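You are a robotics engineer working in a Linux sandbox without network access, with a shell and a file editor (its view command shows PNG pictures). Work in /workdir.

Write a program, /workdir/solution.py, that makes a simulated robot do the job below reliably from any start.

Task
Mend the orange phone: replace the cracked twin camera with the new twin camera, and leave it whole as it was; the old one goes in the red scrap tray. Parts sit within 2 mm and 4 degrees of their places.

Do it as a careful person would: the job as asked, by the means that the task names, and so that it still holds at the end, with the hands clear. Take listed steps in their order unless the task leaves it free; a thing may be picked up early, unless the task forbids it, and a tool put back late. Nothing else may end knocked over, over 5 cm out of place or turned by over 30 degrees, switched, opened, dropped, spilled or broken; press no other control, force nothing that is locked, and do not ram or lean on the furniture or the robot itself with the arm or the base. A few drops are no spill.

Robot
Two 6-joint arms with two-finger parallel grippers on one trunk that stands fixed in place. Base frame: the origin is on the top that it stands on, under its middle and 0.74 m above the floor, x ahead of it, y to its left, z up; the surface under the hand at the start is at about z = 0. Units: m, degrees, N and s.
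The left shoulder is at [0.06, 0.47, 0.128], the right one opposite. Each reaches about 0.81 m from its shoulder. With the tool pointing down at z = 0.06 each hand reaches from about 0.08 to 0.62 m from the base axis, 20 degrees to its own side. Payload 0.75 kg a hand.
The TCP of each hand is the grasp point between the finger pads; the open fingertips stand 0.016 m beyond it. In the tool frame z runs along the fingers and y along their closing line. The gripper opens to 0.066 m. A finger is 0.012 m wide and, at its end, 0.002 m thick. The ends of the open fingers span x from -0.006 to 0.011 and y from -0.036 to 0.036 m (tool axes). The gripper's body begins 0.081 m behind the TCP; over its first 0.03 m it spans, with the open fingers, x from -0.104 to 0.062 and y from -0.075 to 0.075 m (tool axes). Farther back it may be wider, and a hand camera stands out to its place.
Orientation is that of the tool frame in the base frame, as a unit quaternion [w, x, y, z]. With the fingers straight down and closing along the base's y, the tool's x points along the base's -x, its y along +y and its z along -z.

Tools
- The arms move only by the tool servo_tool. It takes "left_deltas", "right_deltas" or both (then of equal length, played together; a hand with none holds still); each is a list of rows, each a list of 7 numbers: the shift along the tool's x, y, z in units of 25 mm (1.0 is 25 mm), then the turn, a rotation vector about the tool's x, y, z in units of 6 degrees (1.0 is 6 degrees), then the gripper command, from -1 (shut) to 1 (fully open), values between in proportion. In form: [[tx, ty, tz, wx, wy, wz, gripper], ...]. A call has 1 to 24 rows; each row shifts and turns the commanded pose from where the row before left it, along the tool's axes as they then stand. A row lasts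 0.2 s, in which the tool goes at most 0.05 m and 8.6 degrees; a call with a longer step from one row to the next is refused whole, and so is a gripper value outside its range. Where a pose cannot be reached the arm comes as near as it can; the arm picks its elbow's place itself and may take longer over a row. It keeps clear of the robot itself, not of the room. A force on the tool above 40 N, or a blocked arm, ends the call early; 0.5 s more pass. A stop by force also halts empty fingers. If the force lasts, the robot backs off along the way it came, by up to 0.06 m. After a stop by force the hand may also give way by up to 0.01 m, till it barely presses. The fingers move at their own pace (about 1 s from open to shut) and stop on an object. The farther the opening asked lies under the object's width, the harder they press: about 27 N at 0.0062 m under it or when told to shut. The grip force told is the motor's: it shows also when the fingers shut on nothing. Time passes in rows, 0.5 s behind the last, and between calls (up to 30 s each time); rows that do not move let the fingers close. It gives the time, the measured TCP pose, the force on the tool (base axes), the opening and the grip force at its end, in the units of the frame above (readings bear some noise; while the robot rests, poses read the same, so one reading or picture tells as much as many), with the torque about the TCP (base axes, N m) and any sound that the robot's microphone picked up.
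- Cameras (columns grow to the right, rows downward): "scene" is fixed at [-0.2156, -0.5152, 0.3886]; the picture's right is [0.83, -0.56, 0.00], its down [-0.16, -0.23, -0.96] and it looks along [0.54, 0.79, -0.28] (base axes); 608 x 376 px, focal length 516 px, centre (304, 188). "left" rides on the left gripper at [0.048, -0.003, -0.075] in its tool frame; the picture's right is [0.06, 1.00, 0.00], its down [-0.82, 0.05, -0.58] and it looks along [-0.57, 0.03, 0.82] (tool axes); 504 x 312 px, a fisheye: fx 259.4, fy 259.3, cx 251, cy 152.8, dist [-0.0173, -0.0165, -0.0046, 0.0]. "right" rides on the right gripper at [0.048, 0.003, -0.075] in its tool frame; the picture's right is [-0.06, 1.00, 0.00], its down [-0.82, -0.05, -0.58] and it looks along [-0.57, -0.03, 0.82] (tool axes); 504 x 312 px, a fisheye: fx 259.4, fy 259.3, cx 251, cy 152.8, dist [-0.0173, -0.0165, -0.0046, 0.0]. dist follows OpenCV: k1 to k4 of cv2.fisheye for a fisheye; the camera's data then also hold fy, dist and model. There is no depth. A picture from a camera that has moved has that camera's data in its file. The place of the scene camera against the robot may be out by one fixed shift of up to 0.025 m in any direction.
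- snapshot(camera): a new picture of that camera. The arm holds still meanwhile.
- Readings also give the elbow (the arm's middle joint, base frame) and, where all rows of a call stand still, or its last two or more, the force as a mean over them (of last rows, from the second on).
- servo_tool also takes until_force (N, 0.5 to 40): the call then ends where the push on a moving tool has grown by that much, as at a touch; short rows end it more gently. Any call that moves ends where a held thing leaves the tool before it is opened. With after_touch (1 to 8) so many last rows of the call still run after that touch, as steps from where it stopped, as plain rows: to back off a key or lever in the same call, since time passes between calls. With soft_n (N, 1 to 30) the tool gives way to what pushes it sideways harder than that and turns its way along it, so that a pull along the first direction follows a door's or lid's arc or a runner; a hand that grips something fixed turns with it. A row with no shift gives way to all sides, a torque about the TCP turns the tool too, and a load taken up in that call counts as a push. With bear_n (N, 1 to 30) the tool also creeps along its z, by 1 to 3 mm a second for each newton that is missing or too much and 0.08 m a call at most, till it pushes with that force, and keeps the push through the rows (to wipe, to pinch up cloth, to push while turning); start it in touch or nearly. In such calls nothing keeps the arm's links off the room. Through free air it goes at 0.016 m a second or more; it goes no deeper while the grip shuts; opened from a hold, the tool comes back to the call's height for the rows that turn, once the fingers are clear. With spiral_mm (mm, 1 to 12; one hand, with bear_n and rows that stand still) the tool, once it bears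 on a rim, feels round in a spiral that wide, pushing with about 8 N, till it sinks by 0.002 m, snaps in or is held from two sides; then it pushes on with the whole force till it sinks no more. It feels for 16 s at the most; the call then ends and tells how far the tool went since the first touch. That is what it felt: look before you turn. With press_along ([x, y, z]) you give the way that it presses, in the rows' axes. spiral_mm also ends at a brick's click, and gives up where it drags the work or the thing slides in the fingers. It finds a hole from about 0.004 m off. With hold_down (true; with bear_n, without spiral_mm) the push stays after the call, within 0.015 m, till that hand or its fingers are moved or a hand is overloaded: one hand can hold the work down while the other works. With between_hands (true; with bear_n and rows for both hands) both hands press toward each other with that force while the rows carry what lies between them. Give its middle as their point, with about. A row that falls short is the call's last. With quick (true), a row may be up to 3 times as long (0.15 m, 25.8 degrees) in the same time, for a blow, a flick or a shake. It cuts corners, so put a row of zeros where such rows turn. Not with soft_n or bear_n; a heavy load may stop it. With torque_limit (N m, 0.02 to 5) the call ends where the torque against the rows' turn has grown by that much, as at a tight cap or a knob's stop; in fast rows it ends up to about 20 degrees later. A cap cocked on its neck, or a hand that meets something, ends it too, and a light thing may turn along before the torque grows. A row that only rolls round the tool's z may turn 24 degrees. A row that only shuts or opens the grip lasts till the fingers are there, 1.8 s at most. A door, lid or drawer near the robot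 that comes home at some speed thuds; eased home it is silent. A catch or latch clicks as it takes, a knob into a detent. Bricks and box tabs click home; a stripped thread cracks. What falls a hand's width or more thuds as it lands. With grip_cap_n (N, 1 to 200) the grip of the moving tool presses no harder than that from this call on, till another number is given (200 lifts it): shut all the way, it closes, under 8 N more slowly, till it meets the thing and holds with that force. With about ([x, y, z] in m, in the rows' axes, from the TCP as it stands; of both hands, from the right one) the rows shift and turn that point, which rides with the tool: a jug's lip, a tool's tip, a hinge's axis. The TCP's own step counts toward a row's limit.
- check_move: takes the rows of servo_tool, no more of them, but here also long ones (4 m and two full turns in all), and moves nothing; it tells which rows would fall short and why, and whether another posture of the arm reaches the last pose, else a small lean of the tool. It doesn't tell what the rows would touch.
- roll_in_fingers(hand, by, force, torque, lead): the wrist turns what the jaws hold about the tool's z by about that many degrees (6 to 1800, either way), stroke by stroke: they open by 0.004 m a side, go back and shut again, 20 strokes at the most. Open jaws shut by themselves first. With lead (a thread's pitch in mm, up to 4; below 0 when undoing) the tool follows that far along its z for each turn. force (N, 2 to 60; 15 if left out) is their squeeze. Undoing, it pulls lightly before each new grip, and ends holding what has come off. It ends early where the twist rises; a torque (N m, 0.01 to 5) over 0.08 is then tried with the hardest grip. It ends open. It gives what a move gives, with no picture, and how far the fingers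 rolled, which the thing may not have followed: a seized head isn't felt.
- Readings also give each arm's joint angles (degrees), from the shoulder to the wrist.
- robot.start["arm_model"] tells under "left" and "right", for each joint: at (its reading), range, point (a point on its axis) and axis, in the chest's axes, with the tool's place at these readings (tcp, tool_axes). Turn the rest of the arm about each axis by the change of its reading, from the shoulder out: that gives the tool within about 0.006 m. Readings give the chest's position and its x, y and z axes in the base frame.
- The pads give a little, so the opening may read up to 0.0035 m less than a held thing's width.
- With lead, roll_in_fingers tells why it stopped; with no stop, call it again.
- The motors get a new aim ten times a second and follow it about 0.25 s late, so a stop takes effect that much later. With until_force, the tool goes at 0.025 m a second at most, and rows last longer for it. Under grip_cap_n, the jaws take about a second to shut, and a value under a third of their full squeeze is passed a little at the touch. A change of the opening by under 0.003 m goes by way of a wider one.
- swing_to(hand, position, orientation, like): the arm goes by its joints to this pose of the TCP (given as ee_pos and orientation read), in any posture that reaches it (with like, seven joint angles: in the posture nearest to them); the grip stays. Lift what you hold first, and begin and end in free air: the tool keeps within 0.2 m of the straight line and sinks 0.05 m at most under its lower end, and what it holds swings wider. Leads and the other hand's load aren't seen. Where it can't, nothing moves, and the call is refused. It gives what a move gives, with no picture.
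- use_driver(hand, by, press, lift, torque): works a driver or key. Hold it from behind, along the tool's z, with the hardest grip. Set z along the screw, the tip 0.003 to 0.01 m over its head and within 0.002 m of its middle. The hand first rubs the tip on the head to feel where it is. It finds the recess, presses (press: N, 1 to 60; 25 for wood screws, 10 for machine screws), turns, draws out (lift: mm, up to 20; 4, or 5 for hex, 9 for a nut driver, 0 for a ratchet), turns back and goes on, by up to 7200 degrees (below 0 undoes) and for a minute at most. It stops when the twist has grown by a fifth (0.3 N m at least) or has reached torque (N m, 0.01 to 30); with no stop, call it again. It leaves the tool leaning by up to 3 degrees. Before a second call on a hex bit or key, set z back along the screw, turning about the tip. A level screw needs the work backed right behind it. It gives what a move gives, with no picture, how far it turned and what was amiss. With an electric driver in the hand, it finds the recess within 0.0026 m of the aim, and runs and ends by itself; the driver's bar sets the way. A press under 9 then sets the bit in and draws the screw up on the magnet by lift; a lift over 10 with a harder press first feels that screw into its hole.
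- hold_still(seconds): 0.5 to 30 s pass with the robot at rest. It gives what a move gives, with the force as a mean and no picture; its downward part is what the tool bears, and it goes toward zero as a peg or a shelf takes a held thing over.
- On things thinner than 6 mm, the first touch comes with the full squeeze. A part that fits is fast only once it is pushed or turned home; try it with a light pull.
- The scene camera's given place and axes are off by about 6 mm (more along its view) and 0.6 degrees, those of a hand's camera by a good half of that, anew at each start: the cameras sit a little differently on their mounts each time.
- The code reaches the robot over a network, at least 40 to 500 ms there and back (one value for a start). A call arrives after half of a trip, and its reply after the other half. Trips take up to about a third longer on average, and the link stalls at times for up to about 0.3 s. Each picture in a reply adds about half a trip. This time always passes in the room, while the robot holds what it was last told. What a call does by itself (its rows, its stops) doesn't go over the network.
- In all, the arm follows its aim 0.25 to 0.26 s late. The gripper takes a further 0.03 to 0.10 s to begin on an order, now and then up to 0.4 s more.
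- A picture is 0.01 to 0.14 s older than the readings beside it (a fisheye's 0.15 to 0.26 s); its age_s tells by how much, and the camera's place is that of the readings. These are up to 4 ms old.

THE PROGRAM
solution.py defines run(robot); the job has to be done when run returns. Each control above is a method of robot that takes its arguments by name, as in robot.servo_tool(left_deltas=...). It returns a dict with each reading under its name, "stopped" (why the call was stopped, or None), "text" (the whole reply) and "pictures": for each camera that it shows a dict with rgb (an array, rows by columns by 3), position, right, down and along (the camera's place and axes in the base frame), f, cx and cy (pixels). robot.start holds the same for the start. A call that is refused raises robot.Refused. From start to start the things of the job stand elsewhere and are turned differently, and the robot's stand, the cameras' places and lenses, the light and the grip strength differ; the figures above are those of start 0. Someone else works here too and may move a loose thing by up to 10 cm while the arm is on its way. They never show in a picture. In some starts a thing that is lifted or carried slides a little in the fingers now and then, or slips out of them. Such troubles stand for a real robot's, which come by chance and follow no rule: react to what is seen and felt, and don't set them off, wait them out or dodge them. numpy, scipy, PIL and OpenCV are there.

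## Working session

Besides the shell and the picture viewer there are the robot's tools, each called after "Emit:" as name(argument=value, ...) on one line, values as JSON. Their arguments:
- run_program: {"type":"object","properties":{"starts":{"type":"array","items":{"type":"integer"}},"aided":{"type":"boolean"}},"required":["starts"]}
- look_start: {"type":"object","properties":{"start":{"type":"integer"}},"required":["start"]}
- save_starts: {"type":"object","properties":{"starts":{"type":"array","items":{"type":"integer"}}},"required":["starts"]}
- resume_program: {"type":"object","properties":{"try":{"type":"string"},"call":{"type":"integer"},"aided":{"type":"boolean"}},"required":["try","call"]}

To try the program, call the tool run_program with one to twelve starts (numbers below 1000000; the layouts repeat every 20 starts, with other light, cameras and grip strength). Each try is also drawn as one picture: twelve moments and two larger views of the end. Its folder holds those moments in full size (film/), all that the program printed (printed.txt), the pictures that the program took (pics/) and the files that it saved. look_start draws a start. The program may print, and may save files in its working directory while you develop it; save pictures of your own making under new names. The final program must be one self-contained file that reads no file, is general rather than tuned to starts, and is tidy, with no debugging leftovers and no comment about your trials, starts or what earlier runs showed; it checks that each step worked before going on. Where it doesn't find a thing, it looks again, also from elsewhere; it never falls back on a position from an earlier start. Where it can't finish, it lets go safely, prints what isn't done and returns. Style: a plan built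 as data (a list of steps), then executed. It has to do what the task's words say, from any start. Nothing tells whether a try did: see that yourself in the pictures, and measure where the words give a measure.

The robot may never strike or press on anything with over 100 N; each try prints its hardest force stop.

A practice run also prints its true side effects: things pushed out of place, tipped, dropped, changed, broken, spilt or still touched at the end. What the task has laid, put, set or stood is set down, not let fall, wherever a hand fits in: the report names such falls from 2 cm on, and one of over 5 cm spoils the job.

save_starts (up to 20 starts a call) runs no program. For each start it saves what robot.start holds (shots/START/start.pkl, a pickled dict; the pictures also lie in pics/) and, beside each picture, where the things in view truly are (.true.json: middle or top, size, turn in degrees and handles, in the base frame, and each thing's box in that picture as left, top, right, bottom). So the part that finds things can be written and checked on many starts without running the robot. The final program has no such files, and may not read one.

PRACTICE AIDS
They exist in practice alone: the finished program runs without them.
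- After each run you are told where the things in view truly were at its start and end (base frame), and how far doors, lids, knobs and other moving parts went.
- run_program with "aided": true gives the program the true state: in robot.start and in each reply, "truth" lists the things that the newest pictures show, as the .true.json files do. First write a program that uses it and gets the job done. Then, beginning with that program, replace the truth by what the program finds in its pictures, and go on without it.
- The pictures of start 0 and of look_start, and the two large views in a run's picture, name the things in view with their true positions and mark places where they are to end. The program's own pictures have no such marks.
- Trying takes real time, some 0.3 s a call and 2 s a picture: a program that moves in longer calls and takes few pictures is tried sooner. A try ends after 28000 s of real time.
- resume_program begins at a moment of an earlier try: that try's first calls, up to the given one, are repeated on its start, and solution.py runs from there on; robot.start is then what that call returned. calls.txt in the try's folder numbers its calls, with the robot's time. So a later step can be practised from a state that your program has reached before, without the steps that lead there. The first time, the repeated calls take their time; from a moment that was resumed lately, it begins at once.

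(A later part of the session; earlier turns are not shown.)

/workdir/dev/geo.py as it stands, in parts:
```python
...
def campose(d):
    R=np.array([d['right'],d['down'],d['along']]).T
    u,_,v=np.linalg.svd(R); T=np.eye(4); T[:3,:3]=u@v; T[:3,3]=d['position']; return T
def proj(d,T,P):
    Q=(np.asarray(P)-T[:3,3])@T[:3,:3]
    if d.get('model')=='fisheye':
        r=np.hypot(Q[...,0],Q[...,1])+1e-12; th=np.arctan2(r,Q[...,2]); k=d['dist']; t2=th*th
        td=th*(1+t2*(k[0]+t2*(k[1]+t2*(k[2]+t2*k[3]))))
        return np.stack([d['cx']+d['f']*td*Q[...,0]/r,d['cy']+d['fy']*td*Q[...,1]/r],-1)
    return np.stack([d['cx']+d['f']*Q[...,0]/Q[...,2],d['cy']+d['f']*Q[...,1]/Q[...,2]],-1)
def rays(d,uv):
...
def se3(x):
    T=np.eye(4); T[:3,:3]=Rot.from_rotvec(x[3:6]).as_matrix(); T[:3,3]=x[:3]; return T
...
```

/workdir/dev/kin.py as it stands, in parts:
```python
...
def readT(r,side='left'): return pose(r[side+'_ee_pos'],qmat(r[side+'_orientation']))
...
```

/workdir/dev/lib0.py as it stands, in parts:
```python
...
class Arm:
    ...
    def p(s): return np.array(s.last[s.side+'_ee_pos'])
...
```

```bash
cd /workdir && cat dev/edge.py dev/ba1.py && cat solution.py && cat shots/0/pics/*left.true.json | head -150
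```

```text
from geo import *
from scipy.ndimage import map_coordinates, gaussian_filter
def rrect(cx,cy,hx,hy,r,nx,ny,nc):
    """outline points and outward normals with a fixed number of samples"""
    P=[];N=[]
    for s in (1,-1):
        t=(np.arange(ny)+.5)/ny*2-1; P.append(np.c_[np.full(ny,s*hx),t*(hy-r)]); N.append(np.tile([s,0],(ny,1)))
        t=(np.arange(nx)+.5)/nx*2-1; P.append(np.c_[t*(hx-r),np.full(nx,s*hy)]); N.append(np.tile([0,s],(nx,1)))
    if nc:
        for sx in(1,-1):
            for sy in (1,-1):
                a=(np.arange(nc)+.5)/nc*np.pi/2; n=np.c_[sx*np.cos(a),sy*np.sin(a)]
                P.append(n*r+[sx*(hx-r),sy*(hy-r)]); N.append(n)
    return np.vstack(P)+[cx,cy],np.vstack(N).astype(float)
def sdf(p,cx,cy,hx,hy,r):
    q=np.abs(p[...,:2]-[cx,cy])-[hx-r,hy-r]
    return np.linalg.norm(np.maximum(q,0),axis=-1)+np.minimum(q.max(-1),0)-r
def hidden(P,eye,prisms,margin=0.0008):
    h=np.zeros(len(P),bool)
    for (cx,cy,hx,hy,r,z0,z1) in prisms:
        for z in np.linspace(z0,z1,4):
            t=(z-P[:,2])/(eye[2]-P[:,2]); Q=P+t[:,None]*(eye-P)
            h|=(z>P[:,2]+2e-4)&(sdf(Q,cx,cy,hx,hy,r)<margin)
    return h
def measure(d,T,P,N,W,reach,mask=None,sig=0.7):
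    """returns pixel positions of edges, normals, strengths. W (n,3): feature is higher inside"""
    uv=proj(d,T,P); tan=np.cross([0,0,1],N); t=proj(d,T,P+tan*1e-4)-uv; t/=np.linalg.norm(t,axis=1,keepdims=True)+1e-12
    n=np.c_[t[:,1],-t[:,0]]; o=proj(d,T,P+N*1e-4)-uv; n*=np.sign((n*o).sum(1))[:,None]
    key='sm%g'%sig
    if key not in d: d[key]=cv2.GaussianBlur(d['rgb'].astype(np.float32),(0,0),sig)
    im=d[key]; s=np.arange(-reach-1,reach+1.01,0.25)
    prof=0
    for a in (-1,0,1):
        xy=(uv[:,None]+s[None,:,None]*n[:,None]+a*t[:,None]).astype(np.float32)
        prof=prof+cv2.remap(im,xy[...,0],xy[...,1],cv2.INTER_CUBIC)/3
    f=(prof*W[:,None]).sum(-1); g=f[:,:-4]-f[:,4:]; s=s[2:-2]
    i=np.clip(g.argmax(1),1,len(s)-2); k=np.arange(len(P))
    a,b,c=g[k,i-1],g[k,i],g[k,i+1]; den=a-2*b+c
    ok=(b>=a)&(b>=c)&(den<0)
    off=s[i]+0.25*np.where(ok,0.5*(a-c)/np.where(den<0,den,-1),0)
    e=uv+off[:,None]*n; H,Wd=im.shape[:2]
    ok&=(uv[:,0]>3+reach)&(uv[:,0]<Wd-4-reach)&(uv[:,1]>3+reach)&(uv[:,1]<H-4-reach)
    if mask is not None:
        for q in (uv,e):
            ij=np.clip(np.round(q).astype(int),0,[Wd-1,H-1]); ok&=~mask[ij[:,1],ij[:,0]]
    return e,n,b,ok
def overlay(d,T,P,e=None,ok=None,sc=3):
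    im=cv2.resize(d['rgb'][...,::-1],None,fx=sc,fy=sc,interpolation=cv2.INTER_CUBIC)
    for u in proj(d,T,P):
        if np.abs(u).max()<2000: cv2.circle(im,tuple(np.round(((u+.5)*sc-.5)*8).astype(int)),8,(0,255,0),-1,cv2.LINE_AA,3)
    if e is not None:
        for u in e[ok]: cv2.circle(im,tuple(np.round(((u+.5)*sc-.5)*8).astype(int)),8,(255,0,255),-1,cv2.LINE_AA,3)
    return im
from edge import *
import glob
FM=cv2.imread('dev/fmask.png',0)>0
G=dict(phx=.0955,phy=.065,pr=.008,pz=.012,rx=.084,ry=.0545,rr=.004,rz=.0135,jx=.045,jyi=.042,jyo=.058,jz=.021,
 cr=.009,cz=.0245,bx=.047,bhx=.014,bhy=.0205,br=.002,bz=.028,kx=-.004,kr=.016,kz=.040,chx=.078,chy=.037)
FIX=['chx','kz']
LUM=np.ones(3)/3; BLUE=np.array([-1,0,1.])*.7; OR=np.array([1,0,-1.])*.7; NOTGREEN=np.array([.5,-1,.5])*2
def model(g,eye):
    out=[]
    def add(name,P,N,ztop,zlow,W,mode):
        facing=((eye[:2]-P)*N).sum(1)>0
        z=np.where(facing,zlow,ztop) if mode=='sil' else np.full(len(P),ztop)
        keep=~facing if mode=='away' else np.ones(len(P),bool)
        out.append((np.c_[P,z],np.c_[N,0*z],np.tile(W,(len(P),1)),keep,[name]*len(P)))
    add('plate',*rrect(0,0,g['phx'],g['phy'],g['pr'],40,30,4),g['pz'],0,NOTGREEN,'away')
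    for sx in(1,-1):
        for sy in(1,-1): add('rivet',*rrect(sx*g['rx'],sy*g['ry'],g['rr'],g['rr'],g['rr'],0,0,3),g['rz'],0,LUM,'top')
    for sy in (1,-1): add('jaw',*rrect(0,sy*(g['jyi']+g['jyo'])/2,g['jx'],(g['jyo']-g['jyi'])/2,.002,24,5,0),g['jz'],g['pz'],BLUE,'away')
    add('cover',*rrect(0,0,g['chx'],g['chy'],g['cr'],40,18,4),g['cz'],0,OR,'top')
    add('bump',*rrect(g['bx'],0,g['bhx'],g['bhy'],g['br'],8,12,1),g['bz'],g['cz'],-OR,'sil')
    add('knob',*rrect(g['kx'],0,g['kr'],g['kr'],g['kr'],0,0,10),g['kz'],0,-OR,'away')
    return [np.concatenate([o[i] for o in out]) for i in range(5)]
def prisms(g):
    return [(0,0,.080,.039,.01,g['pz'],g['cz']-.001),(g['kx'],0,g['kr'],g['kr'],g['kr'],g['cz'],g['kz']),(g['bx'],0,g['bhx'],g['bhy'],.002,g['cz'],g['bz'])]+[(0,s*(g['jyi']+g['jyo'])/2,g['jx'],(g['jyo']-g['jyi'])/2,.001,g['pz'],g['jz']) for s in(1,-1)]+[(0,.075,.01,.02,.001,.005,.025)]
def observe(d,g,reach):
    T=d['T']; P,N,W,keep,names=model(g,T[:3,3])
    keep&=~hidden(P,T[:3,3],prisms(g))|(names=='cover')&~hidden(P,T[:3,3],prisms(g)[1:3])
    e,n,b,ok=measure(d,T,P,N,W,reach,FM); ok&=keep&(b>4)
    d['obs']=(e,n,ok,T[:3,3].copy()); d['names']=names
def resid(d,g,T):
    e,n,ok,eye=d['obs']; P=model(g,eye)[0]; return ((proj(d,T,P[ok])-e[ok])*n[ok]).sum(1)
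def fitpose(d,g,reaches):
    for reach in reaches:
        observe(d,g,reach); e,n,ok,eye=d['obs']; P=model(g,eye)[0][ok]
        x=least_squares(lambda x:((proj(d,d['T']@se3(x),P)-e[ok])*n[ok]).sum(1),np.zeros(6),loss='cauchy',f_scale=reach/5,x_scale=[.001]*3+[.01]*3).x
        d['T']=d['T']@se3(x)
def bundle(pics,G,FIX,reach=2):
    keys=[k for k in G if k not in FIX]; H=np.zeros((len(keys),)*2); bb=np.zeros(len(keys)); back=[]
    for d in pics:
        observe(d,G,reach); r=resid(d,G,d['T']); w=1/np.sqrt(1+(r/.3)**2)
        A=np.array([(resid(d,{**G,k:G[k]+1e-5},d['T'])-r)/1e-5 for k in keys]).T*w[:,None]
        B=np.array([(resid(d,G,d['T']@se3(e*1e-5))-r)/1e-5 for e in np.eye(6)]).T*w[:,None]
        Pi=np.linalg.pinv(B); A2=A-B@(Pi@A); r2=r*w-B@(Pi@(r*w)); H+=A2.T@A2; bb+=A2.T@r2; back.append((Pi,A,r*w))
    H+=np.eye(len(keys))*1e5; dx=-np.linalg.solve(H,bb)
    for k,v in zip(keys,dx): G[k]+=v
    for d,(Pi,A,r) in zip(pics,back): d['T']=d['T']@se3(-Pi@(r+A@dx))
    return dict(zip(keys,np.sqrt(np.diag(np.linalg.inv(H)))*.25))
if __name__=='__main__':
    pics=[loadpic(f'runs/002_start0/pics/{n}_left.png') for n in ['018','022','025','029','032','036','039']]
    L=pickle.load(open('runs/003_start0/log.pkl','rb')); pics+=[L[i]['pictures']['left'] for i in range(4)]
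    pics+=[e['pic'] for e in pickle.load(open('runs/004_start0/fr.pkl','rb'))['data'] if 'pic' in e]
    for d in pics:
        d['T0']=campose(d); d['T0'][:3,3]-=[.35,.1,0]; d['T']=d['T0'].copy(); fitpose(d,G,[12,8,5,3])
    for it in range(10): sd=bundle(pics,G,FIX,4 if it<4 else 2)
    for k in G: print(k,'%.2f +- %.2f'%(G[k]*1000,sd.get(k,0)*1000))
    C=np.eye(4); C[:3,:3]=np.array([[.06,1,0],[-.82,.05,-.58],[-.57,.03,.82]]).T; C[:3,3]=[.048,-.003,-.075]; u,_,v=np.linalg.svd(C[:3,:3]); C[:3,:3]=u@v
    for d in pics:
        r=resid(d,G,d['T']); A=d['T']@np.linalg.inv(C); B=d['T0']@np.linalg.inv(C)
        print(len(r),'%.2f'%np.median(np.abs(r)),B[:3,3],'true-read mm',(A-B)[:3,3]*1000,np.degrees(Rot.from_matrix(A[:3,:3]@B[:3,:3].T).as_rotvec()))
    ims=[overlay(d,d['T'],model(G,d['T'][:3,3])[0],d['obs'][0],d['obs'][2],2) for d in [pics[i] for i in(1,3,5,6,8,10)]]
    cv2.imwrite('dev/a.png',np.vstack([np.hstack(ims[i:i+2]) for i in(0,2,4)]))
import numpy as np, cv2, pickle, math
from scipy.spatial.transform import Rotation as Rot
np.set_printoptions(precision=4, suppress=True, linewidth=200)
def qmat(q): return Rot.from_quat([q[1],q[2],q[3],q[0]]).as_matrix()
DOWN=np.diag([-1.,1.,-1.])
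def down(yaw=0,pitch=0):
    return Rot.from_euler('z',yaw,degrees=True).as_matrix()@Rot.from_euler('y',pitch,degrees=True).as_matrix()@DOWN
class Arm:
    def __init__(s,robot,side):
        s.robot=robot; s.side=side; s.last=robot.start; s.g=1.0
    @property
    def p(s): return np.array(s.last[s.side+'_ee_pos'])
    @property
    def R(s): return qmat(s.last[s.side+'_orientation'])
    def rows(s,p,R,step=0.03,turn=7,g=None):
        p0,R0=s.p,s.R
        rv=Rot.from_matrix(R0.T@R).as_rotvec()
        n=max(1,int(math.ceil(max(np.linalg.norm(p-p0)/step,np.degrees(np.linalg.norm(rv))/turn))))
        out=[];Rc=R0
        for i in range(n):
            d=Rc.T@((p-p0)/n)
            out.append(list(d/0.025)+list(np.degrees(rv)/n/6)+[s.g])
            Rc=Rc@Rot.from_rotvec(rv/n).as_matrix()
        return out
    def send(s,rows,**k):
        for i in range(0,len(rows),24):
            s.last=s.robot.servo_tool(**{s.side+'_deltas':[[float(v) for v in r] for r in rows[i:i+24]]},**k)
        return s.last
    def go(s,p,R,**k):
        p=np.array(p,float)
        r=s.send(s.rows(p,R),**k)
        print('go',p,'err mm',(s.p-p)*1000,'rot',np.degrees(Rot.from_matrix(s.R@R.T).as_rotvec()),'F',r[s.side+'_wrist_force'],r['stopped'],list(r.get('pictures',{}).keys()))
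        return r
    def at(s,p,R,n=3,tol=0.0006):
        for i in range(n):
            r=s.go(p,R)
            if np.linalg.norm(s.p-p)<tol: break
        return r
    def grip(s,g,n=2,**k):
        s.g=g
        r=s.send([[0,0,0,0,0,0,g]]*n,**k)
        print('grip',g,r[s.side+'_width'],r[s.side+'_finger_force'],r['text'].split('time_s')[0])
        return r
LOG=[]
def snap(robot,a,tag=''):
    r=robot.snapshot(camera='left'); r['tag']=tag; r['read']={k:v for k,v in a.last.items() if k not in('pictures','truth')}; LOG.append(r)
    print('snap',len(LOG)-1,tag,[(t['name'],t['centre'],t['yaw'],t['tilt']) for t in r.get('truth',[]) if 'centre' in t and ('twin' in t['name'] or 'cover' in t['name'] or 'bracket' in t['name'])])
    pickle.dump(LOG,open('log.pkl','wb'))
    return r
import numpy as np
from scipy.spatial.transform import Rotation as Rot
IDX=[0,1,3,4,5,6]
def pose(p,R):
    T=np.eye(4); T[:3,:3]=R; T[:3,3]=p; return T
def qmat(q): return Rot.from_quat([q[1],q[2],q[3],q[0]]).as_matrix()
def rvec(R): return Rot.from_matrix(R).as_rotvec()
class Kin:
    def __init__(s,start,side='left'):
        m=start['arm_model'][side]; c=np.array(start['chest position'])
        s.q0=np.radians(np.array(m['at'])[IDX]); s.pt=np.array(m['point'])[IDX]+c
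        s.ax=np.array(m['axis'])[IDX]; s.ax/=np.linalg.norm(s.ax,axis=1,keepdims=True)
        u,_,v=np.linalg.svd(np.array(m['tool_axes']).T); s.T0=pose(np.array(m['tcp'])+c,u@v)
    def fk(s,q,jac=False):
        T=np.eye(4); A=[];P=[]
        for a,p,d in zip(s.ax,s.pt,q-s.q0):
            A.append(T[:3,:3]@a); P.append(T[:3,:3]@p+T[:3,3])
            R=Rot.from_rotvec(a*d).as_matrix(); T=T@pose(p-R@p,R)
        T=T@s.T0
        if not jac: return T
        A=np.array(A); return T,np.vstack([np.cross(A,T[:3,3]-np.array(P)).T,A.T])
    def ik(s,T,q):
        q=np.array(q,float)
        for _ in range(30):
            C,J=s.fk(q,True); e=np.r_[T[:3,3]-C[:3,3],rvec(T[:3,:3]@C[:3,:3].T)]
            dq=np.linalg.solve(J.T@J+1e-7*np.eye(6),J.T@e); q+=dq*min(1,0.3/(np.abs(dq).max()+1e-12))
            if np.abs(e).max()<1e-7: break
        return q
def readT(r,side='left'): return pose(r[side+'_ee_pos'],qmat(r[side+'_orientation']))
def readq(r,side='left'): return np.radians(np.array(r[side+'_joint angles'])[IDX])
def run(robot):
    K=Kin(robot.start); b=Arm(robot,'right')
    r=robot.start
    if r['right_ee_pos'][1]>-0.3: b.go([0.25,-0.35,0.25],down()); r=b.last
    C=readT(r); q=K.ik(C,readq(r)); data=[]
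    st={'C':C,'r':r,'g':1}
    def to(T,n=None,tag='',pic=False,hold=0):
        C=st['C']; d=T[:3,3]-C[:3,3]; rv=rvec(C[:3,:3].T@T[:3,:3])
        n=n or max(1,int(np.ceil(max(np.linalg.norm(d)/0.025,np.degrees(np.linalg.norm(rv))/6))))
        rows=[];R=C[:3,:3]
        for i in range(n):
            rows.append([float(v) for v in np.r_[R.T@d/n/0.025,np.degrees(rv)/n/6,st['g']]]); R=R@Rot.from_rotvec(rv/n).as_matrix()
        rows+=[[0,0,0,0,0,0,st['g']]]*hold
        r=robot.servo_tool(left_deltas=rows); st['C']=T
        e={'C':T,'r':{k:v for k,v in r.items() if k not in('pictures','truth')},'tag':tag}
        if pic: e['pic']=robot.snapshot(camera='left')['pictures']['left']
        data.append(e)
    ph=[t for t in robot.start['truth'] if t['name']=='orange phone cover'][0]['centre']
    T=pose([0.2,0.42,0.10],down(0,25)); to(pose([0.2,0.42,0.25],down(0,10))); to(T,pic=True,hold=1)
    for g in (0.2,-0.4,-1):
        st['g']=g; to(T,pic=True,hold=1,tag='g')
    st['g']=1
    for p in ([0.15,0.3],[0.1,0.15],[0.3,0.35],[ph[0]+0.047,ph[1]],[ph[0]-0.04,ph[1]-0.12]):
        to(pose(p+[0.12],down(0)))
        T=pose(p+[0.085],down(0)); to(T); q=K.ik(T,q)
        for s in (-1,1,-1):
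            to(K.fk(q+s*np.radians([1,2,1.5,1.5,1.5,1.5])),tag='pm',n=3)
    to(pose([ph[0]-0.02,ph[1],0.14],down(0,15)),pic=True,hold=1)
    to(pose([ph[0]+0.04,ph[1],0.07],down(0,0)),pic=True,hold=1)
    pickle.dump({'start':robot.start,'data':data},open('fr.pkl','wb'))
{"time_s": 0.0, "things": [{"name": "new twin camera", "centre": [0.19, 0.245, 0.019], "size": [0.03, 0.016, 0.008], "yaw": -65.0, "tilt": 0, "foot_top_z": [0.015, 0.023], "box": [244, -82, 273, -64]}, {"name": "orange phone cover", "centre": [0.35, 0.1, 0.031], "size": [0.074, 0.156, 0.018], "yaw": -90.0, "tilt": 0, "foot_top_z": [0.023, 0.04], "box": [89, -24, 174, 103]}, {"name": "cracked twin camera", "centre": [0.397, 0.1, 0.022], "size": [0.03, 0.016, 0.008], "yaw": -90.0, "tilt": 0, "foot_top_z": [0.018, 0.026], "box": [124, 71, 142, 82]}, {"name": "scrap", "top": [0.31, -0.055, 0.004], "size": [0.104, 0.079], "yaw": -90.0}, {"name": "red scrap tray", "centre": [0.31, -0.055, 0.011], "size": [0.11, 0.085, 0.022], "yaw": -90.0, "tilt": 0, "foot_top_z": [0.0, 0.022], "box": [12, -22, 100, 70]}, {"name": "camera leaflet", "centre": [0.576, 0.083, 0.133], "size": [0.42, 0.193, 0.265], "yaw": -89.0, "tilt": 0, "foot_top_z": [0.0, 0.265], "box": [18, 107, 267, 344]}, {"name": "camera rest", "centre": [0.19, 0.245, 0.008], "size": [0.08, 0.07, 0.015], "yaw": -65.0, "tilt": 0, "foot_top_z": [0.0, 0.015], "box": [212, -97, 300, -38]}, {"name": "front shell", "centre": [0.395, -0.288, 0.019], "size": [0.054, 0.126, 0.008], "yaw": -90.0, "tilt": 0, "foot_top_z": [0.015, 0.024], "box": [-24, 40, 16, 118]}, {"name": "rubber keypad", "centre": [0.27, -0.288, 0.017], "size": [0.044, 0.046, 0.003], "yaw": -90.0, "tilt": 0, "foot_top_z": [0.015, 0.018]}, {"name": "front parts board", "centre": [0.35, -0.335, 0.008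], "size": [0.19, 0.24, 0.015], "yaw": -90.0, "tilt": 0, "foot_top_z": [0.0, 0.015], "box": [-25, -19, 47, 122]}, {"name": "logic board", "centre": [0.395, -0.382, 0.017], "size": [0.049, 0.121, 0.005], "yaw": -90.0, "tilt": 0, "foot_top_z": [0.015, 0.02], "box": [-24, 79, -11, 113]}, {"name": "small display", "centre": [0.27, -0.382, 0.017], "size": [0.04, 0.05, 0.003], "yaw": -90.0, "tilt": 0, "foot_top_z": [0.015, 0.018]}]}
```

View /workdir/start0/pics/000_scene.png

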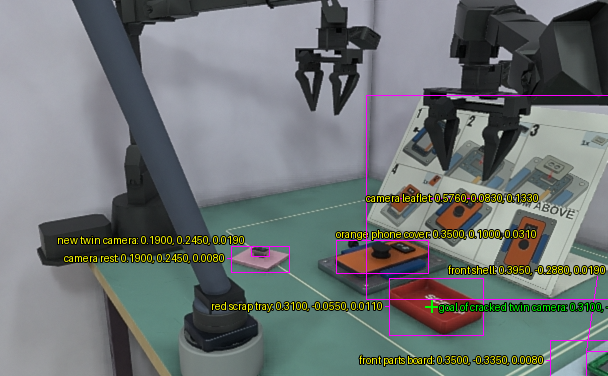

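```bash
cd /workdir && cat > dev/t1.py <<'E'
import pickle,cv2,numpy as np
rows=[]
for s in (0,2,9,15):
    D=pickle.load(open(f'runs/006_start{s}/fr.pkl','rb'))['data']
    ims=[]
    for e in D[1:5]:
        print(s,e['r']['left_width'],e['r']['left_ee_pos'],e['pic'].get('age_s'))
        ims.append(e['pic']['rgb'][...,::-1])
    rows.append(np.hstack(ims))
cv2.imwrite('dev/a.png',np.vstack(rows))
print({k:v for k,v in e['pic'].items() if k!='rgb'})
print(e['r']['text'])
E
python3 dev/t1.py
```

```text
0 0.0658 [0.2018, 0.4189, 0.1029] 0.217
0 0.0401 [0.2016, 0.4189, 0.1025] 0.223
0 0.0203 [0.2018, 0.419, 0.1022] 0.215
0 0.0 [0.2017, 0.419, 0.1021] 0.217
2 0.0663 [0.2008, 0.4182, 0.1026] 0.215
2 0.0402 [0.2009, 0.4187, 0.1017] 0.211
2 0.0197 [0.2007, 0.4189, 0.1015] 0.208
2 0.0 [0.2006, 0.4189, 0.1013] 0.204
9 0.066 [0.2023, 0.4171, 0.1012] 0.208
9 0.0399 [0.2022, 0.4174, 0.1005] 0.213
9 0.0201 [0.2019, 0.4175, 0.1002] 0.186
9 0.0 [0.2017, 0.4176, 0.1002] 0.202
15 0.0661 [0.2038, 0.4176, 0.1016] 0.214
15 0.04 [0.2035, 0.4175, 0.1011] 0.214
15 0.02 [0.2031, 0.417, 0.1009] 0.224
15 0.0001 [0.2029, 0.4171, 0.1008] 0.224
{'position': array([0.1895, 0.4149, 0.1881]), 'right': array([-0.052 ,  0.9985,  0.0144]), 'down': array([0.9808, 0.0484, 0.1894]), 'along': array([ 0.1884,  0.024 , -0.9818]), 'f': 259.4, 'cx': 251.0, 'cy': 152.8, 'fy': 259.3, 'dist': array([-0.0173, -0.0165, -0.0046,  0.    ]), 'model': 'fisheye', 'age_s': 0.224}
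time_s: 11.4
left_ee_pos: [0.2029, 0.4171, 0.1008]
left_orientation: [-0.21, 0.002, 0.978, -0.004]
left_wrist_force: [3.2, -2.3, 4.4]
left_mean force: [2.51, -1.78, 4.45]
left_torque: [-0.03, 0.17, 0.06]
left_width: 0.0001
left_finger_force: 25.5
left_joint angles: [12.8, -16.7, 0.0, 136.6, 5.7, 83.7, 10.7]
left_elbow: [0.0293, 0.4773, 0.4324]
right_ee_pos: [0.2513, -0.3514, 0.2483]
right_orientation: [0.001, 0.002, 1.0, 0.005]
right_wrist_force: [4.6, 3.2, 1.5]
right_mean force: [5.76, 4.41, 2.56]
right_torque: [0.05, -0.25, -0.06]
right_width: 0.066
right_finger_force: 0.1
right_joint angles: [31.4, -25.5, 0.0, 111.0, 0.4, 94.1, 31.6]
right_elbow: [-0.0022, -0.5091, 0.4234]
left joints allow a turn about the tool's z of: [180.0, -160.0]
chest position: [-0.0001, 0.0001, 0.1281]
chest axes: [[1.0, 0.0, 0.0], [0.0, 1.0, 0.0], [0.0, 0.0, 1.0]]
```

View /workdir/dev/a.png

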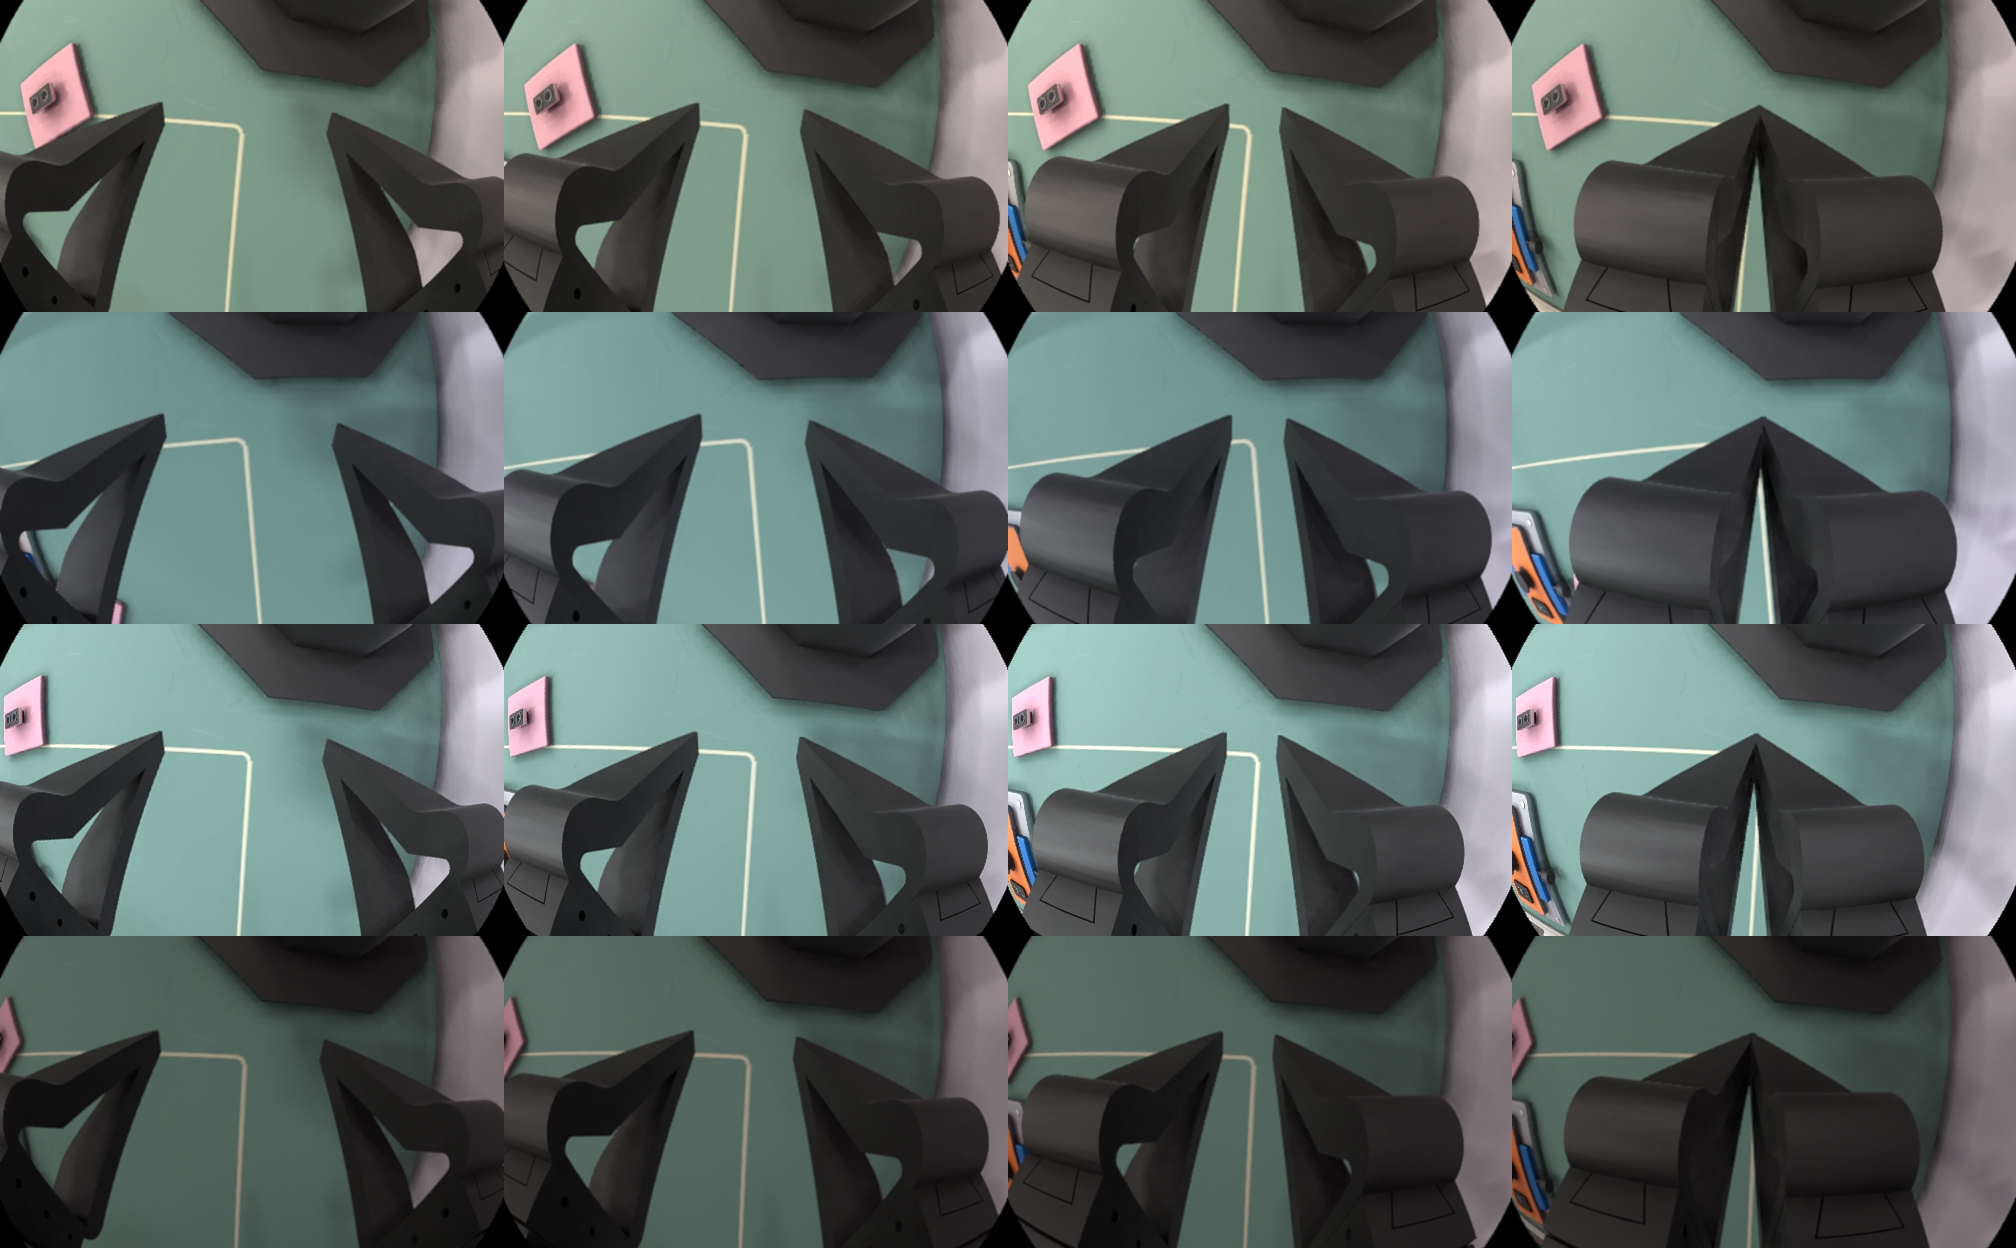

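```bash
cd /workdir && cat > dev/t1.py <<'E'
import pickle,cv2,numpy as np
D=pickle.load(open(f'runs/006_start9/fr.pkl','rb'))['data']
ims=[]
for e,(x0,x1) in zip([D[1],D[1],D[3],D[4]],[(110,190),(300,380),(210,290),(205,285)]):
    im=e['pic']['rgb'][95:175,x0:x1,::-1]
    im=(255*(im/255.)**0.55).astype(np.uint8)
    im=cv2.resize(im,None,fx=6,fy=6,interpolation=cv2.INTER_CUBIC)
    ims.append(im)
cv2.imwrite('dev/a.png',np.hstack(ims))
E
python3 dev/t1.py
```

```text
(no output)
```

View /workdir/dev/a.png

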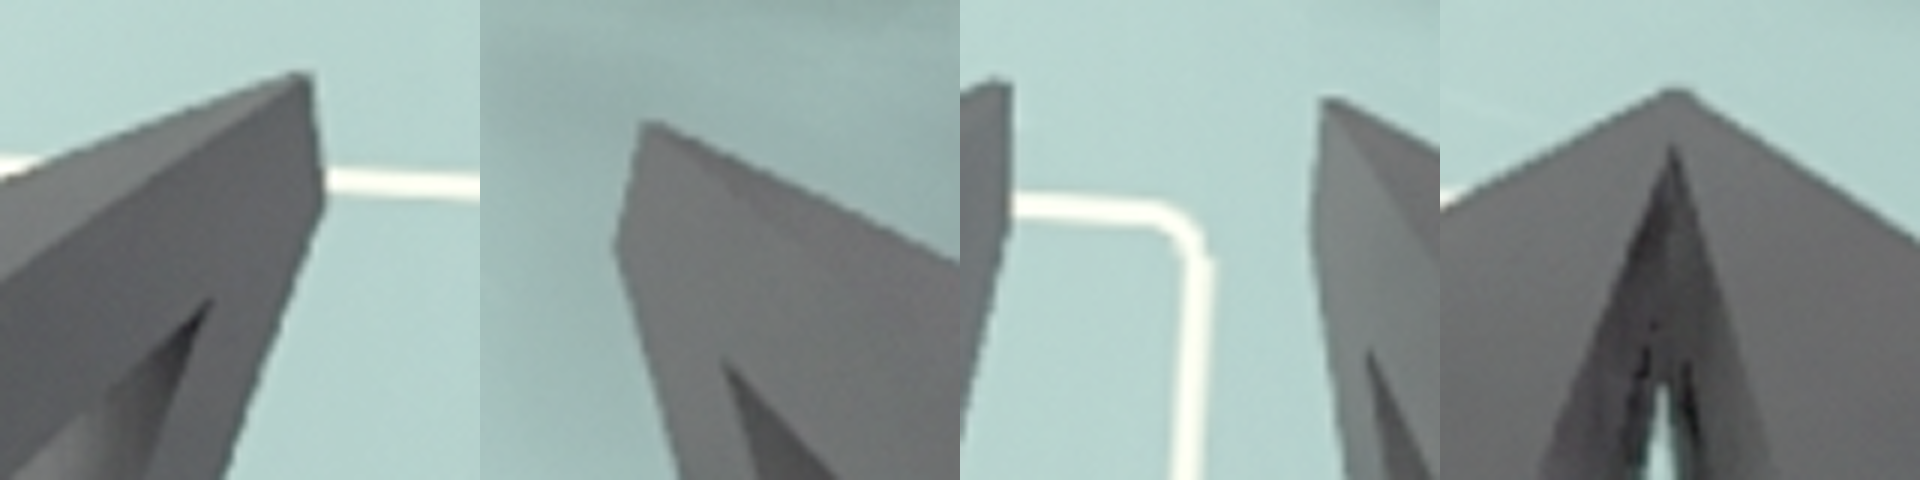

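```bash
cd /workdir && cat > dev/fing.py <<'E'
from geo import *
CN=np.eye(4); CN[:3,:3]=np.array([[.06,1,0],[-.82,.05,-.58],[-.57,.03,.82]]).T
def nominal():
    s=pickle.load(open('shots/0/start.pkl','rb')); from kin import readT
    out=[]
    for i in range(20):
        s=pickle.load(open(f'shots/{i}/start.pkl','rb')); out.append(np.linalg.inv(readT(s))@campose(s['pictures']['left']))
    T=np.mean(out,0); u,_,v=np.linalg.svd(T[:3,:3]); T[:3,:3]=u@v; return T
CN=nominal()
def meas(d,T,P,Tn,N,reach,sig=0.7):
    uv=proj(d,T,P); t=proj(d,T,P+Tn*1e-4)-uv; t/=np.linalg.norm(t,axis=1,keepdims=True)
    n=np.c_[t[:,1],-t[:,0]]; n*=np.sign((n*(proj(d,T,P+N*1e-4)-uv)).sum(1))[:,None]
    im=cv2.GaussianBlur(d['rgb'].astype(np.float32),(0,0),sig).mean(-1); s=np.arange(-reach-1,reach+1.01,0.25)
    xy=(uv[:,None]+s[None,:,None]*n[:,None]).astype(np.float32)
    f=cv2.remap(im,xy[...,0],xy[...,1],cv2.INTER_CUBIC); g=f[:,4:]-f[:,:-4]; s=s[2:-2]
    i=np.clip(g.argmax(1),1,len(s)-2); k=np.arange(len(P)); a,b,c=g[k,i-1],g[k,i],g[k,i+1]; den=a-2*b+c
    ok=(b>=a)&(b>=c)&(den<0)&(b>4)&(uv[:,1]<305-reach)&(uv[:,0]>5)&(uv[:,0]<498)
    off=s[i]+0.25*np.where(ok,0.5*(a-c)/np.where(den<0,den,-1),0)
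    return uv+off[:,None]*n,n,ok
def model(g,w,shut):
    P=[];Tn=[];N=[]
    for s in (1,-1):
        A0,A1,B0,B1,C1=[np.array([x,s*(w/2+y),z]) for x,y,z in g.reshape(-1,3)]
        for a,b,n,m in ((A0,A1,[-1,s*1.,0.3],30),(B0,B1,[0,-s,0],14),(B1,C1,[0.3,-s,0],40)):
            if shut and a is not A0: continue
            t=np.linspace(0.12,0.88,m)[:,None]; P.append(a+(b-a)*t); Tn.append(np.tile((b-a)/np.linalg.norm(b-a),(m,1))); N.append(np.tile(n,(m,1)))
    return np.vstack(P),np.vstack(Tn),np.vstack(N)
if __name__=='__main__':
    print(CN)
    D={s:[(e['pic'],e['r']['left_width']) for e in pickle.load(open(f'runs/006_start{s}/fr.pkl','rb'))['data'][1:5]] for s in (0,2,9,15)}
    d=D[0][0][0]
    def aty(uv,y): r=CN[:3,:3]@rays(d,uv); return CN[:3,3]+r*(y-CN[1,3])/r[1]
    for uv,y in (((163,103),-.033),((165,125),-.033),((333,113),.033),((328,134),.033),((112,290),-.035),((75,148),-.05)): print(aty(uv,y))
    pts=[aty((75,148),-.05),aty((160,103),-.034),aty((163,103),-.033),aty((165,125),-.033),aty((112,290),-.035)]
    g0=np.array([[p[0],-p[1]-.033,p[2]] for p in pts]).ravel(); g=g0.copy()
    X={s:np.zeros(6) for s in D}
    for reach in (10,6,4,3,2,2,2):
        obs=[]
        for s in D:
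            for k,(d,w) in enumerate(D[s]):
                w=[.066,.04,.02,0][k]+0*w if k!=1 and k!=2 else [0,.0396,.0198][k]
                w=D[s][k][1]
                obs.append((s,d,w,k==3)+meas(d,se3(X[s])@CN,*model(g,w,k==3),reach))
        def res(x):
            g=x[:15]; out=[(g-g0)/0.004*0.3]; Xs=dict(zip(D,x[15:].reshape(-1,6)))
            for s in D: out.append(Xs[s]/([.003]*3+[.006]*3))
            for s,d,w,sh,e,n,ok in obs:
                T=CN.copy(); T[:3,3]+=Xs[s][:3]; T[:3,:3]=se3(Xs[s])[:3,:3]@T[:3,:3]
                out.append((((proj(d,T,model(g,w,sh)[0])-e)*n).sum(1))[ok])
            return np.concatenate(out)
        def f(x):
            r=res(x); c=reach/5; r[39:]=np.sign(r[39:])*c*np.sqrt(np.log1p((r[39:]/c)**2)); return r
        x=least_squares(f,np.r_[g,np.concatenate([X[s] for s in D])],x_scale=1e-3).x
        g=x[:15]; Xs=dict(zip(D,x[15:].reshape(-1,6)))
        for s in D:
            T=CN.copy(); T[:3,3]+=Xs[s][:3]; T[:3,:3]=se3(Xs[s])[:3,:3]@T[:3,:3]; M=T@np.linalg.inv(CN); X[s]=np.r_[M[:3,3],Xs[s][3:]]
        print(reach,np.median(np.abs(res(x)[39:])))
    print(g.reshape(-1,3)*1000)
    for s in D: print(s,Xs[s][:3]*1000,np.degrees(Xs[s][3:]))
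    for s,d,w,sh,e,n,ok in obs:
        r=((proj(d,se3(X[s])@CN,model(g,w,sh)[0])-e)*n).sum(1)
        if not sh: print(s,w,np.round([np.median(r[a:b][ok[a:b]]) for a,b in zip([0,30,44,84,114,128],[30,44,84,114,128,168])],2))
    np.save('dev/fing.npy',g)
E
python3 dev/fing.py
```

```text
[[ 0.0599 -0.8166 -0.574   0.048 ]
 [ 0.9982  0.0491  0.0342 -0.0029]
 [ 0.0003 -0.5751  0.8181 -0.0742]
 [ 0.      0.      0.      1.    ]]
[ 0.0092 -0.033   0.0101]
[ 0.0002 -0.033   0.0096]
[0.0053 0.033  0.0175]
[-0.0047  0.033   0.0176]
[-0.0129 -0.035  -0.0518]
[ 0.0117 -0.05   -0.0244]
10 0.3516731094638892
6 0.2068083036668944
4 0.14088006080060578
3 0.15203019230590198
2 0.14099090720552337
2 0.14982898806249723
2 0.1511542214229903
[[  8.4771   1.9873 -31.9601]
 [-11.9856   2.6397  -4.7819]
 [  9.7552  -0.0735  15.3984]
 [ -1.9866  -0.0697  15.6296]
 [-25.5149   6.5039 -48.9811]]
0 [0.3561 1.3235 0.9694] [-0.2556  0.1933 -0.3088]
2 [-0.5186  0.3261  2.8006] [-0.1845 -0.0966 -0.0079]
9 [ 3.1154  2.5792 -0.8156] [-0.2991  0.0734  0.0594]
15 [-0.9874  4.9431 -2.5589] [ 0.2561 -0.1407 -0.3087]
0 0.0658 [-0.06  0.09  0.14  0.28  0.06  0.41]
0 0.0401 [ 0.17 -0.24 -0.07  0.94 -0.27 -0.09]
0 0.0203 [-1.29 -0.4  -0.26 -1.63 -0.58 -0.54]
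2 0.0663 [ 0.92  0.09 -0.08  0.24 -0.02 -0.03]
2 0.0402 [-0.14 -0.02 -0.06 -0.21  0.06 -0.09]
2 0.0197 [0.06 0.65 0.63 0.83 0.6  0.53]
9 0.066 [ 0.1   0.   -0.03 -0.64 -0.05 -0.01]
9 0.0399 [1.44 0.11 0.11 0.19 0.25 0.11]
9 0.0201 [-0.21 -0.2  -0.11  0.53 -0.09 -0.17]
15 0.0661 [-0.6  -0.05 -0.06 -0.54 -0.17 -0.06]
15 0.04 [-0.65  0.09  0.03 -0.82  0.1   0.08]
15 0.02 [-1.44  0.12  0.14 -0.62  0.12  0.1 ]
```

```bash
cd /workdir && python3 - <<'E'
import re
s=open('dev/fing.py').read()
s=s.replace("g0=np.array([[p[0],-p[1]-.033,p[2]] for p in pts]).ravel(); g=g0.copy()",
"""T0=CN.copy(); T0[:3,3]+=[.00036,.0013,.00097]
    def tri(uvs):
        A=[];b=[]
        for uv,y in uvs:
            r=T0[:3,:3]@rays(d,uv); M=np.eye(3)-np.outer(r,r); A.append(M); b.append(M@(T0[:3,3]+[0,y,0]))
        return np.linalg.lstsq(np.vstack(A),np.concatenate(b),rcond=None)[0]
    print(tri([((73,155),.033),((611-504,158),.02),((1160-1008,161),.01)]))
    p=tri([((73,155),.033),((611-504,158),.02),((1160-1008,161),.01)])
    g0=np.array([[p[0],-p[1],p[2]],[.0098,.0012,.0154],[.00975,0,.0154],[-.002,0,.0156],[-.0255,.0065,-.049]]).ravel(); g=g0.copy()""")
s=s.replace("w=D[s][k][1]","w=[.066,.04,.02,0][k]")
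s=s.replace("for reach in (10,6,","for reach in (10,10,8,6,")
s+='''
    ims=[]
    for s,d,w,sh,e,n,ok in obs[:4]+obs[12:]:
        im=cv2.resize(d['rgb'][...,::-1],None,fx=1,fy=1)
        for u in proj(d,se3(X[s])@CN,model(g,w,sh)[0]): cv2.circle(im,tuple(np.round(u*8).astype(int)),6,(0,255,255),-1,cv2.LINE_AA,3)
        ims.append(im)
    cv2.imwrite('dev/a.png',np.vstack([np.hstack(ims[:4]),np.hstack(ims[4:])]))
'''
open('dev/fing.py','w').write(s)
E
python3 dev/fing.py | tail -32
```

```text
[ 0.0117 -0.05   -0.0244]
[ 0.0145 -0.0119 -0.03  ]
10 0.16561482112837478
10 0.08536885915113143
8 0.13501009095087424
6 0.1523748150909766
4 0.10858215071487232
3 0.0979660178956987
2 0.09671103843332507
2 0.0949595957012832
2 0.0965077504583225
[[ 18.7554  16.4059 -34.3035]
 [ 20.9975  34.3141 -13.7175]
 [  9.6115  -0.0437  15.771 ]
 [ -2.6165  -0.0553  15.9095]
 [-26.9123   6.7251 -50.4977]]
0 [-0.2551  1.029   1.0884] [-0.3503  0.1422 -0.4647]
2 [-1.3415  0.2515  3.4255] [-0.2224 -0.0491 -0.0381]
9 [ 2.5538  2.6013 -0.5406] [-0.303   0.0621  0.0843]
15 [-1.635   5.017  -2.2417] [ 0.2862 -0.1523 -0.2744]
0 0.066 [  nan  0.03 -0.05 -0.21 -0.03  0.07]
0 0.04 [  nan -0.04 -0.01 -0.53 -0.   -0.03]
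0 0.02 [  nan -0.05  0.03  0.64 -0.12 -0.04]
2 0.066 [  nan  0.07 -0.03   nan -0.06  0.01]
2 0.04 [  nan  0.02 -0.01 -2.93  0.05 -0.01]
2 0.02 [  nan  0.01 -0.    0.22  0.05 -0.02]
9 0.066 [ 0.03 -0.01  0.03   nan -0.08  0.04]
9 0.04 [  nan  0.01 -0.02  0.34  0.09 -0.  ]
9 0.02 [  nan -0.08  0.01 -0.35  0.   -0.07]
15 0.066 [ 0.06  0.07 -0.02   nan -0.09 -0.04]
15 0.04 [  nan  0.04 -0.03   nan  0.05 -0.  ]
15 0.02 [  nan -0.03  0.06 -0.37  0.06  0.04]
numpy/_core/fromnumeric.py:3860: RuntimeWarning: Mean of empty slice.
  return _methods._mean(a, axis=axis, dtype=dtype,
numpy/_core/_methods.py:144: RuntimeWarning: invalid value encountered in scalar divide
  ret = ret.dtype.type(ret / rcount)
```

View /workdir/dev/a.png

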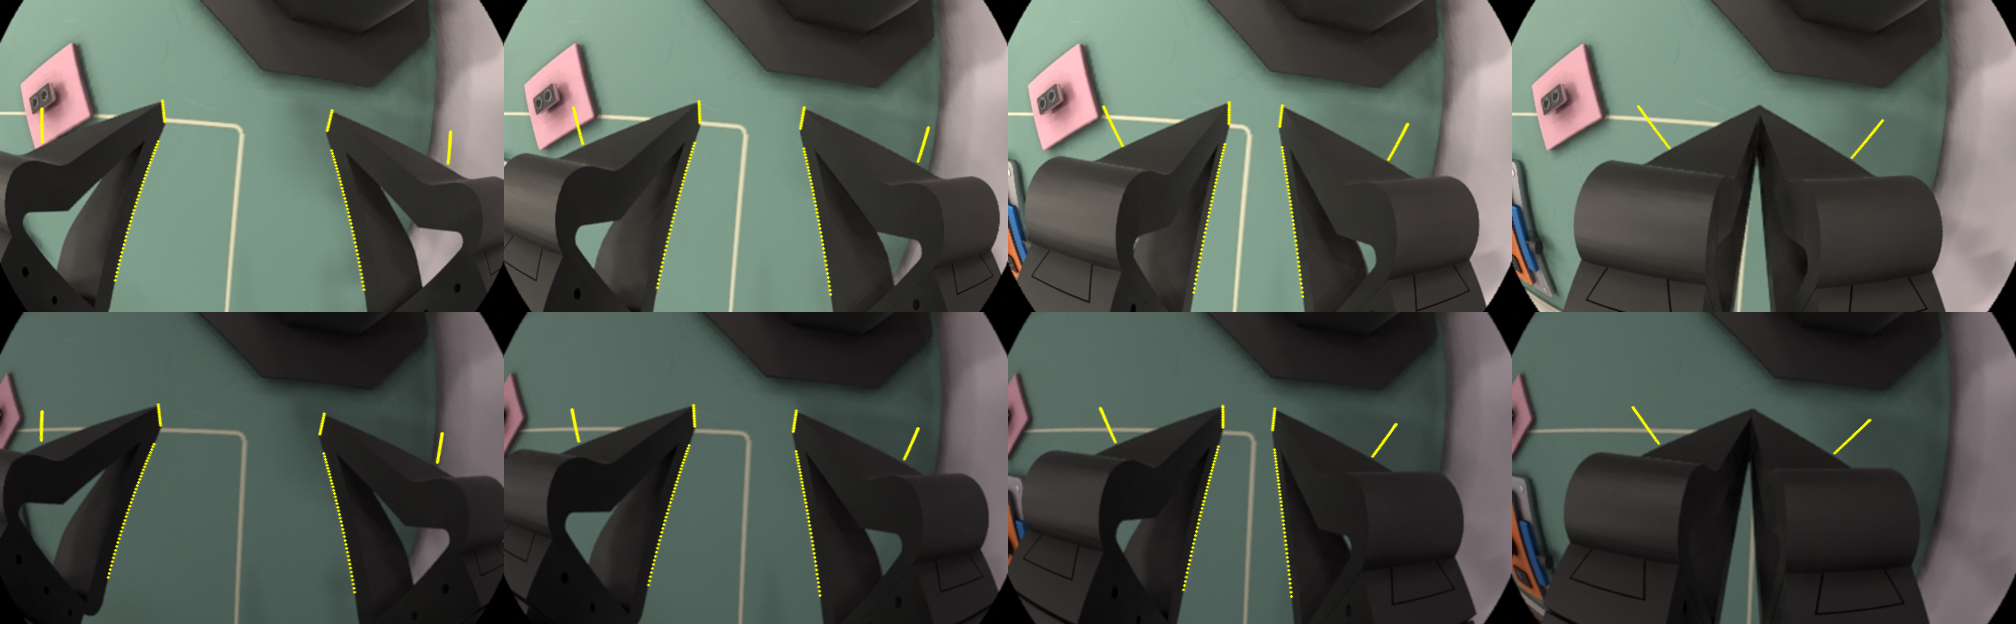

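```bash
cd /workdir && sed -i 's/\[-1,s\*1.,0.3\]/[1,s*1.,0.3]/' dev/fing.py && python3 dev/fing.py | tail -25
```

```text
3 0.08940050052602302
2 0.10000832671560955
2 0.09508565184436207
2 0.10626182175044692
[[  7.5899   3.6124 -30.2955]
 [ -6.785    8.5177   9.0017]
 [  9.0484  -0.0684  15.1862]
 [ -2.118   -0.055   15.5595]
 [-25.5718   6.4727 -48.4055]]
0 [0.212  1.1152 0.6731] [-0.3237  0.1349 -0.4117]
2 [-0.794   0.3852  3.1388] [-0.1835 -0.1195  0.0453]
9 [ 2.9401  2.5028 -0.9239] [-0.3249  0.1617  0.0221]
15 [-1.1237  5.0106 -2.5645] [ 0.2705 -0.153  -0.2612]
0 0.066 [-0.03  0.1  -0.12  0.02  0.04  0.12]
0 0.04 [0.74 0.   0.    nan 0.03 0.  ]
0 0.02 [  nan  0.01  0.03   nan -0.11 -0.12]
2 0.066 [-0.17  0.08 -0.08  0.44 -0.06  0.04]
2 0.04 [ 0.76 -0.01 -0.01   nan  0.07  0.01]
2 0.02 [  nan  0.02  0.03   nan  0.   -0.05]
9 0.066 [ 0.08  0.01  0.03 -0.01 -0.1   0.02]
9 0.04 [-0.18 -0.01  0.01   nan  0.09 -0.03]
9 0.02 [  nan -0.15  0.01   nan  0.01 -0.03]
15 0.066 [ 0.01 -0.   -0.01  1.02 -0.13  0.02]
15 0.04 [ 0.35 -0.01 -0.03  1.55  0.03 -0.01]
15 0.02 [ nan 0.03 0.06  nan 0.05 0.05]
numpy/_core/fromnumeric.py:3860: RuntimeWarning: Mean of empty slice.
  return _methods._mean(a, axis=axis, dtype=dtype,
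numpy/_core/_methods.py:144: RuntimeWarning: invalid value encountered in scalar divide
  ret = ret.dtype.type(ret / rcount)
```

```bash
cd /workdir && sed -i 's/for reach in (10,10,8,6,4,3,2,2,2):/for reach in eval(sys.argv[1]):/; s/^from geo import \*/from geo import *\nimport sys/' dev/fing.py && sed -i 's/^        def res(x):/        if reach==9: Xs=X; break\n        def res(x):/' dev/fing.py && python3 dev/fing.py "[9]" 2>/dev/null| tail -22
```

```text
[ 0.0145 -0.0119 -0.03  ]
[[ 14.5402  11.9253 -29.9749]
 [  9.8      1.2     15.4   ]
 [  9.75     0.      15.4   ]
 [ -2.       0.      15.6   ]
 [-25.5      6.5    -49.    ]]
0 [0. 0. 0.] [0. 0. 0.]
2 [0. 0. 0.] [0. 0. 0.]
9 [0. 0. 0.] [0. 0. 0.]
15 [0. 0. 0.] [0. 0. 0.]
0 0.066 [-0.22 -3.9  -5.76 -1.    5.23  4.74]
0 0.04 [ 0.1  -4.39 -6.   -0.57  5.26  4.97]
0 0.02 [-0.05 -4.8  -6.05 -3.12  5.    5.19]
2 0.066 [-1.97  1.25  0.34 -1.3   3.93  2.81]
2 0.04 [-2.08  0.29 -0.38 -2.21  3.05  2.23]
2 0.02 [-1.61 -0.57 -1.   -3.    2.22  1.64]
9 0.066 [ 3.57 -7.89  1.93  0.11  6.24  2.94]
9 0.04 [ 3.19 -7.96   nan -0.87  6.93  4.77]
9 0.02 [ 2.59 -8.07   nan -1.93  7.35  6.2 ]
15 0.066 [-3.61   nan   nan -7.48  8.4    nan]
15 0.04 [-3.22   nan -2.07 -7.24   nan   nan]
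15 0.02 [-3.06   nan -5.83 -6.76   nan   nan]
```

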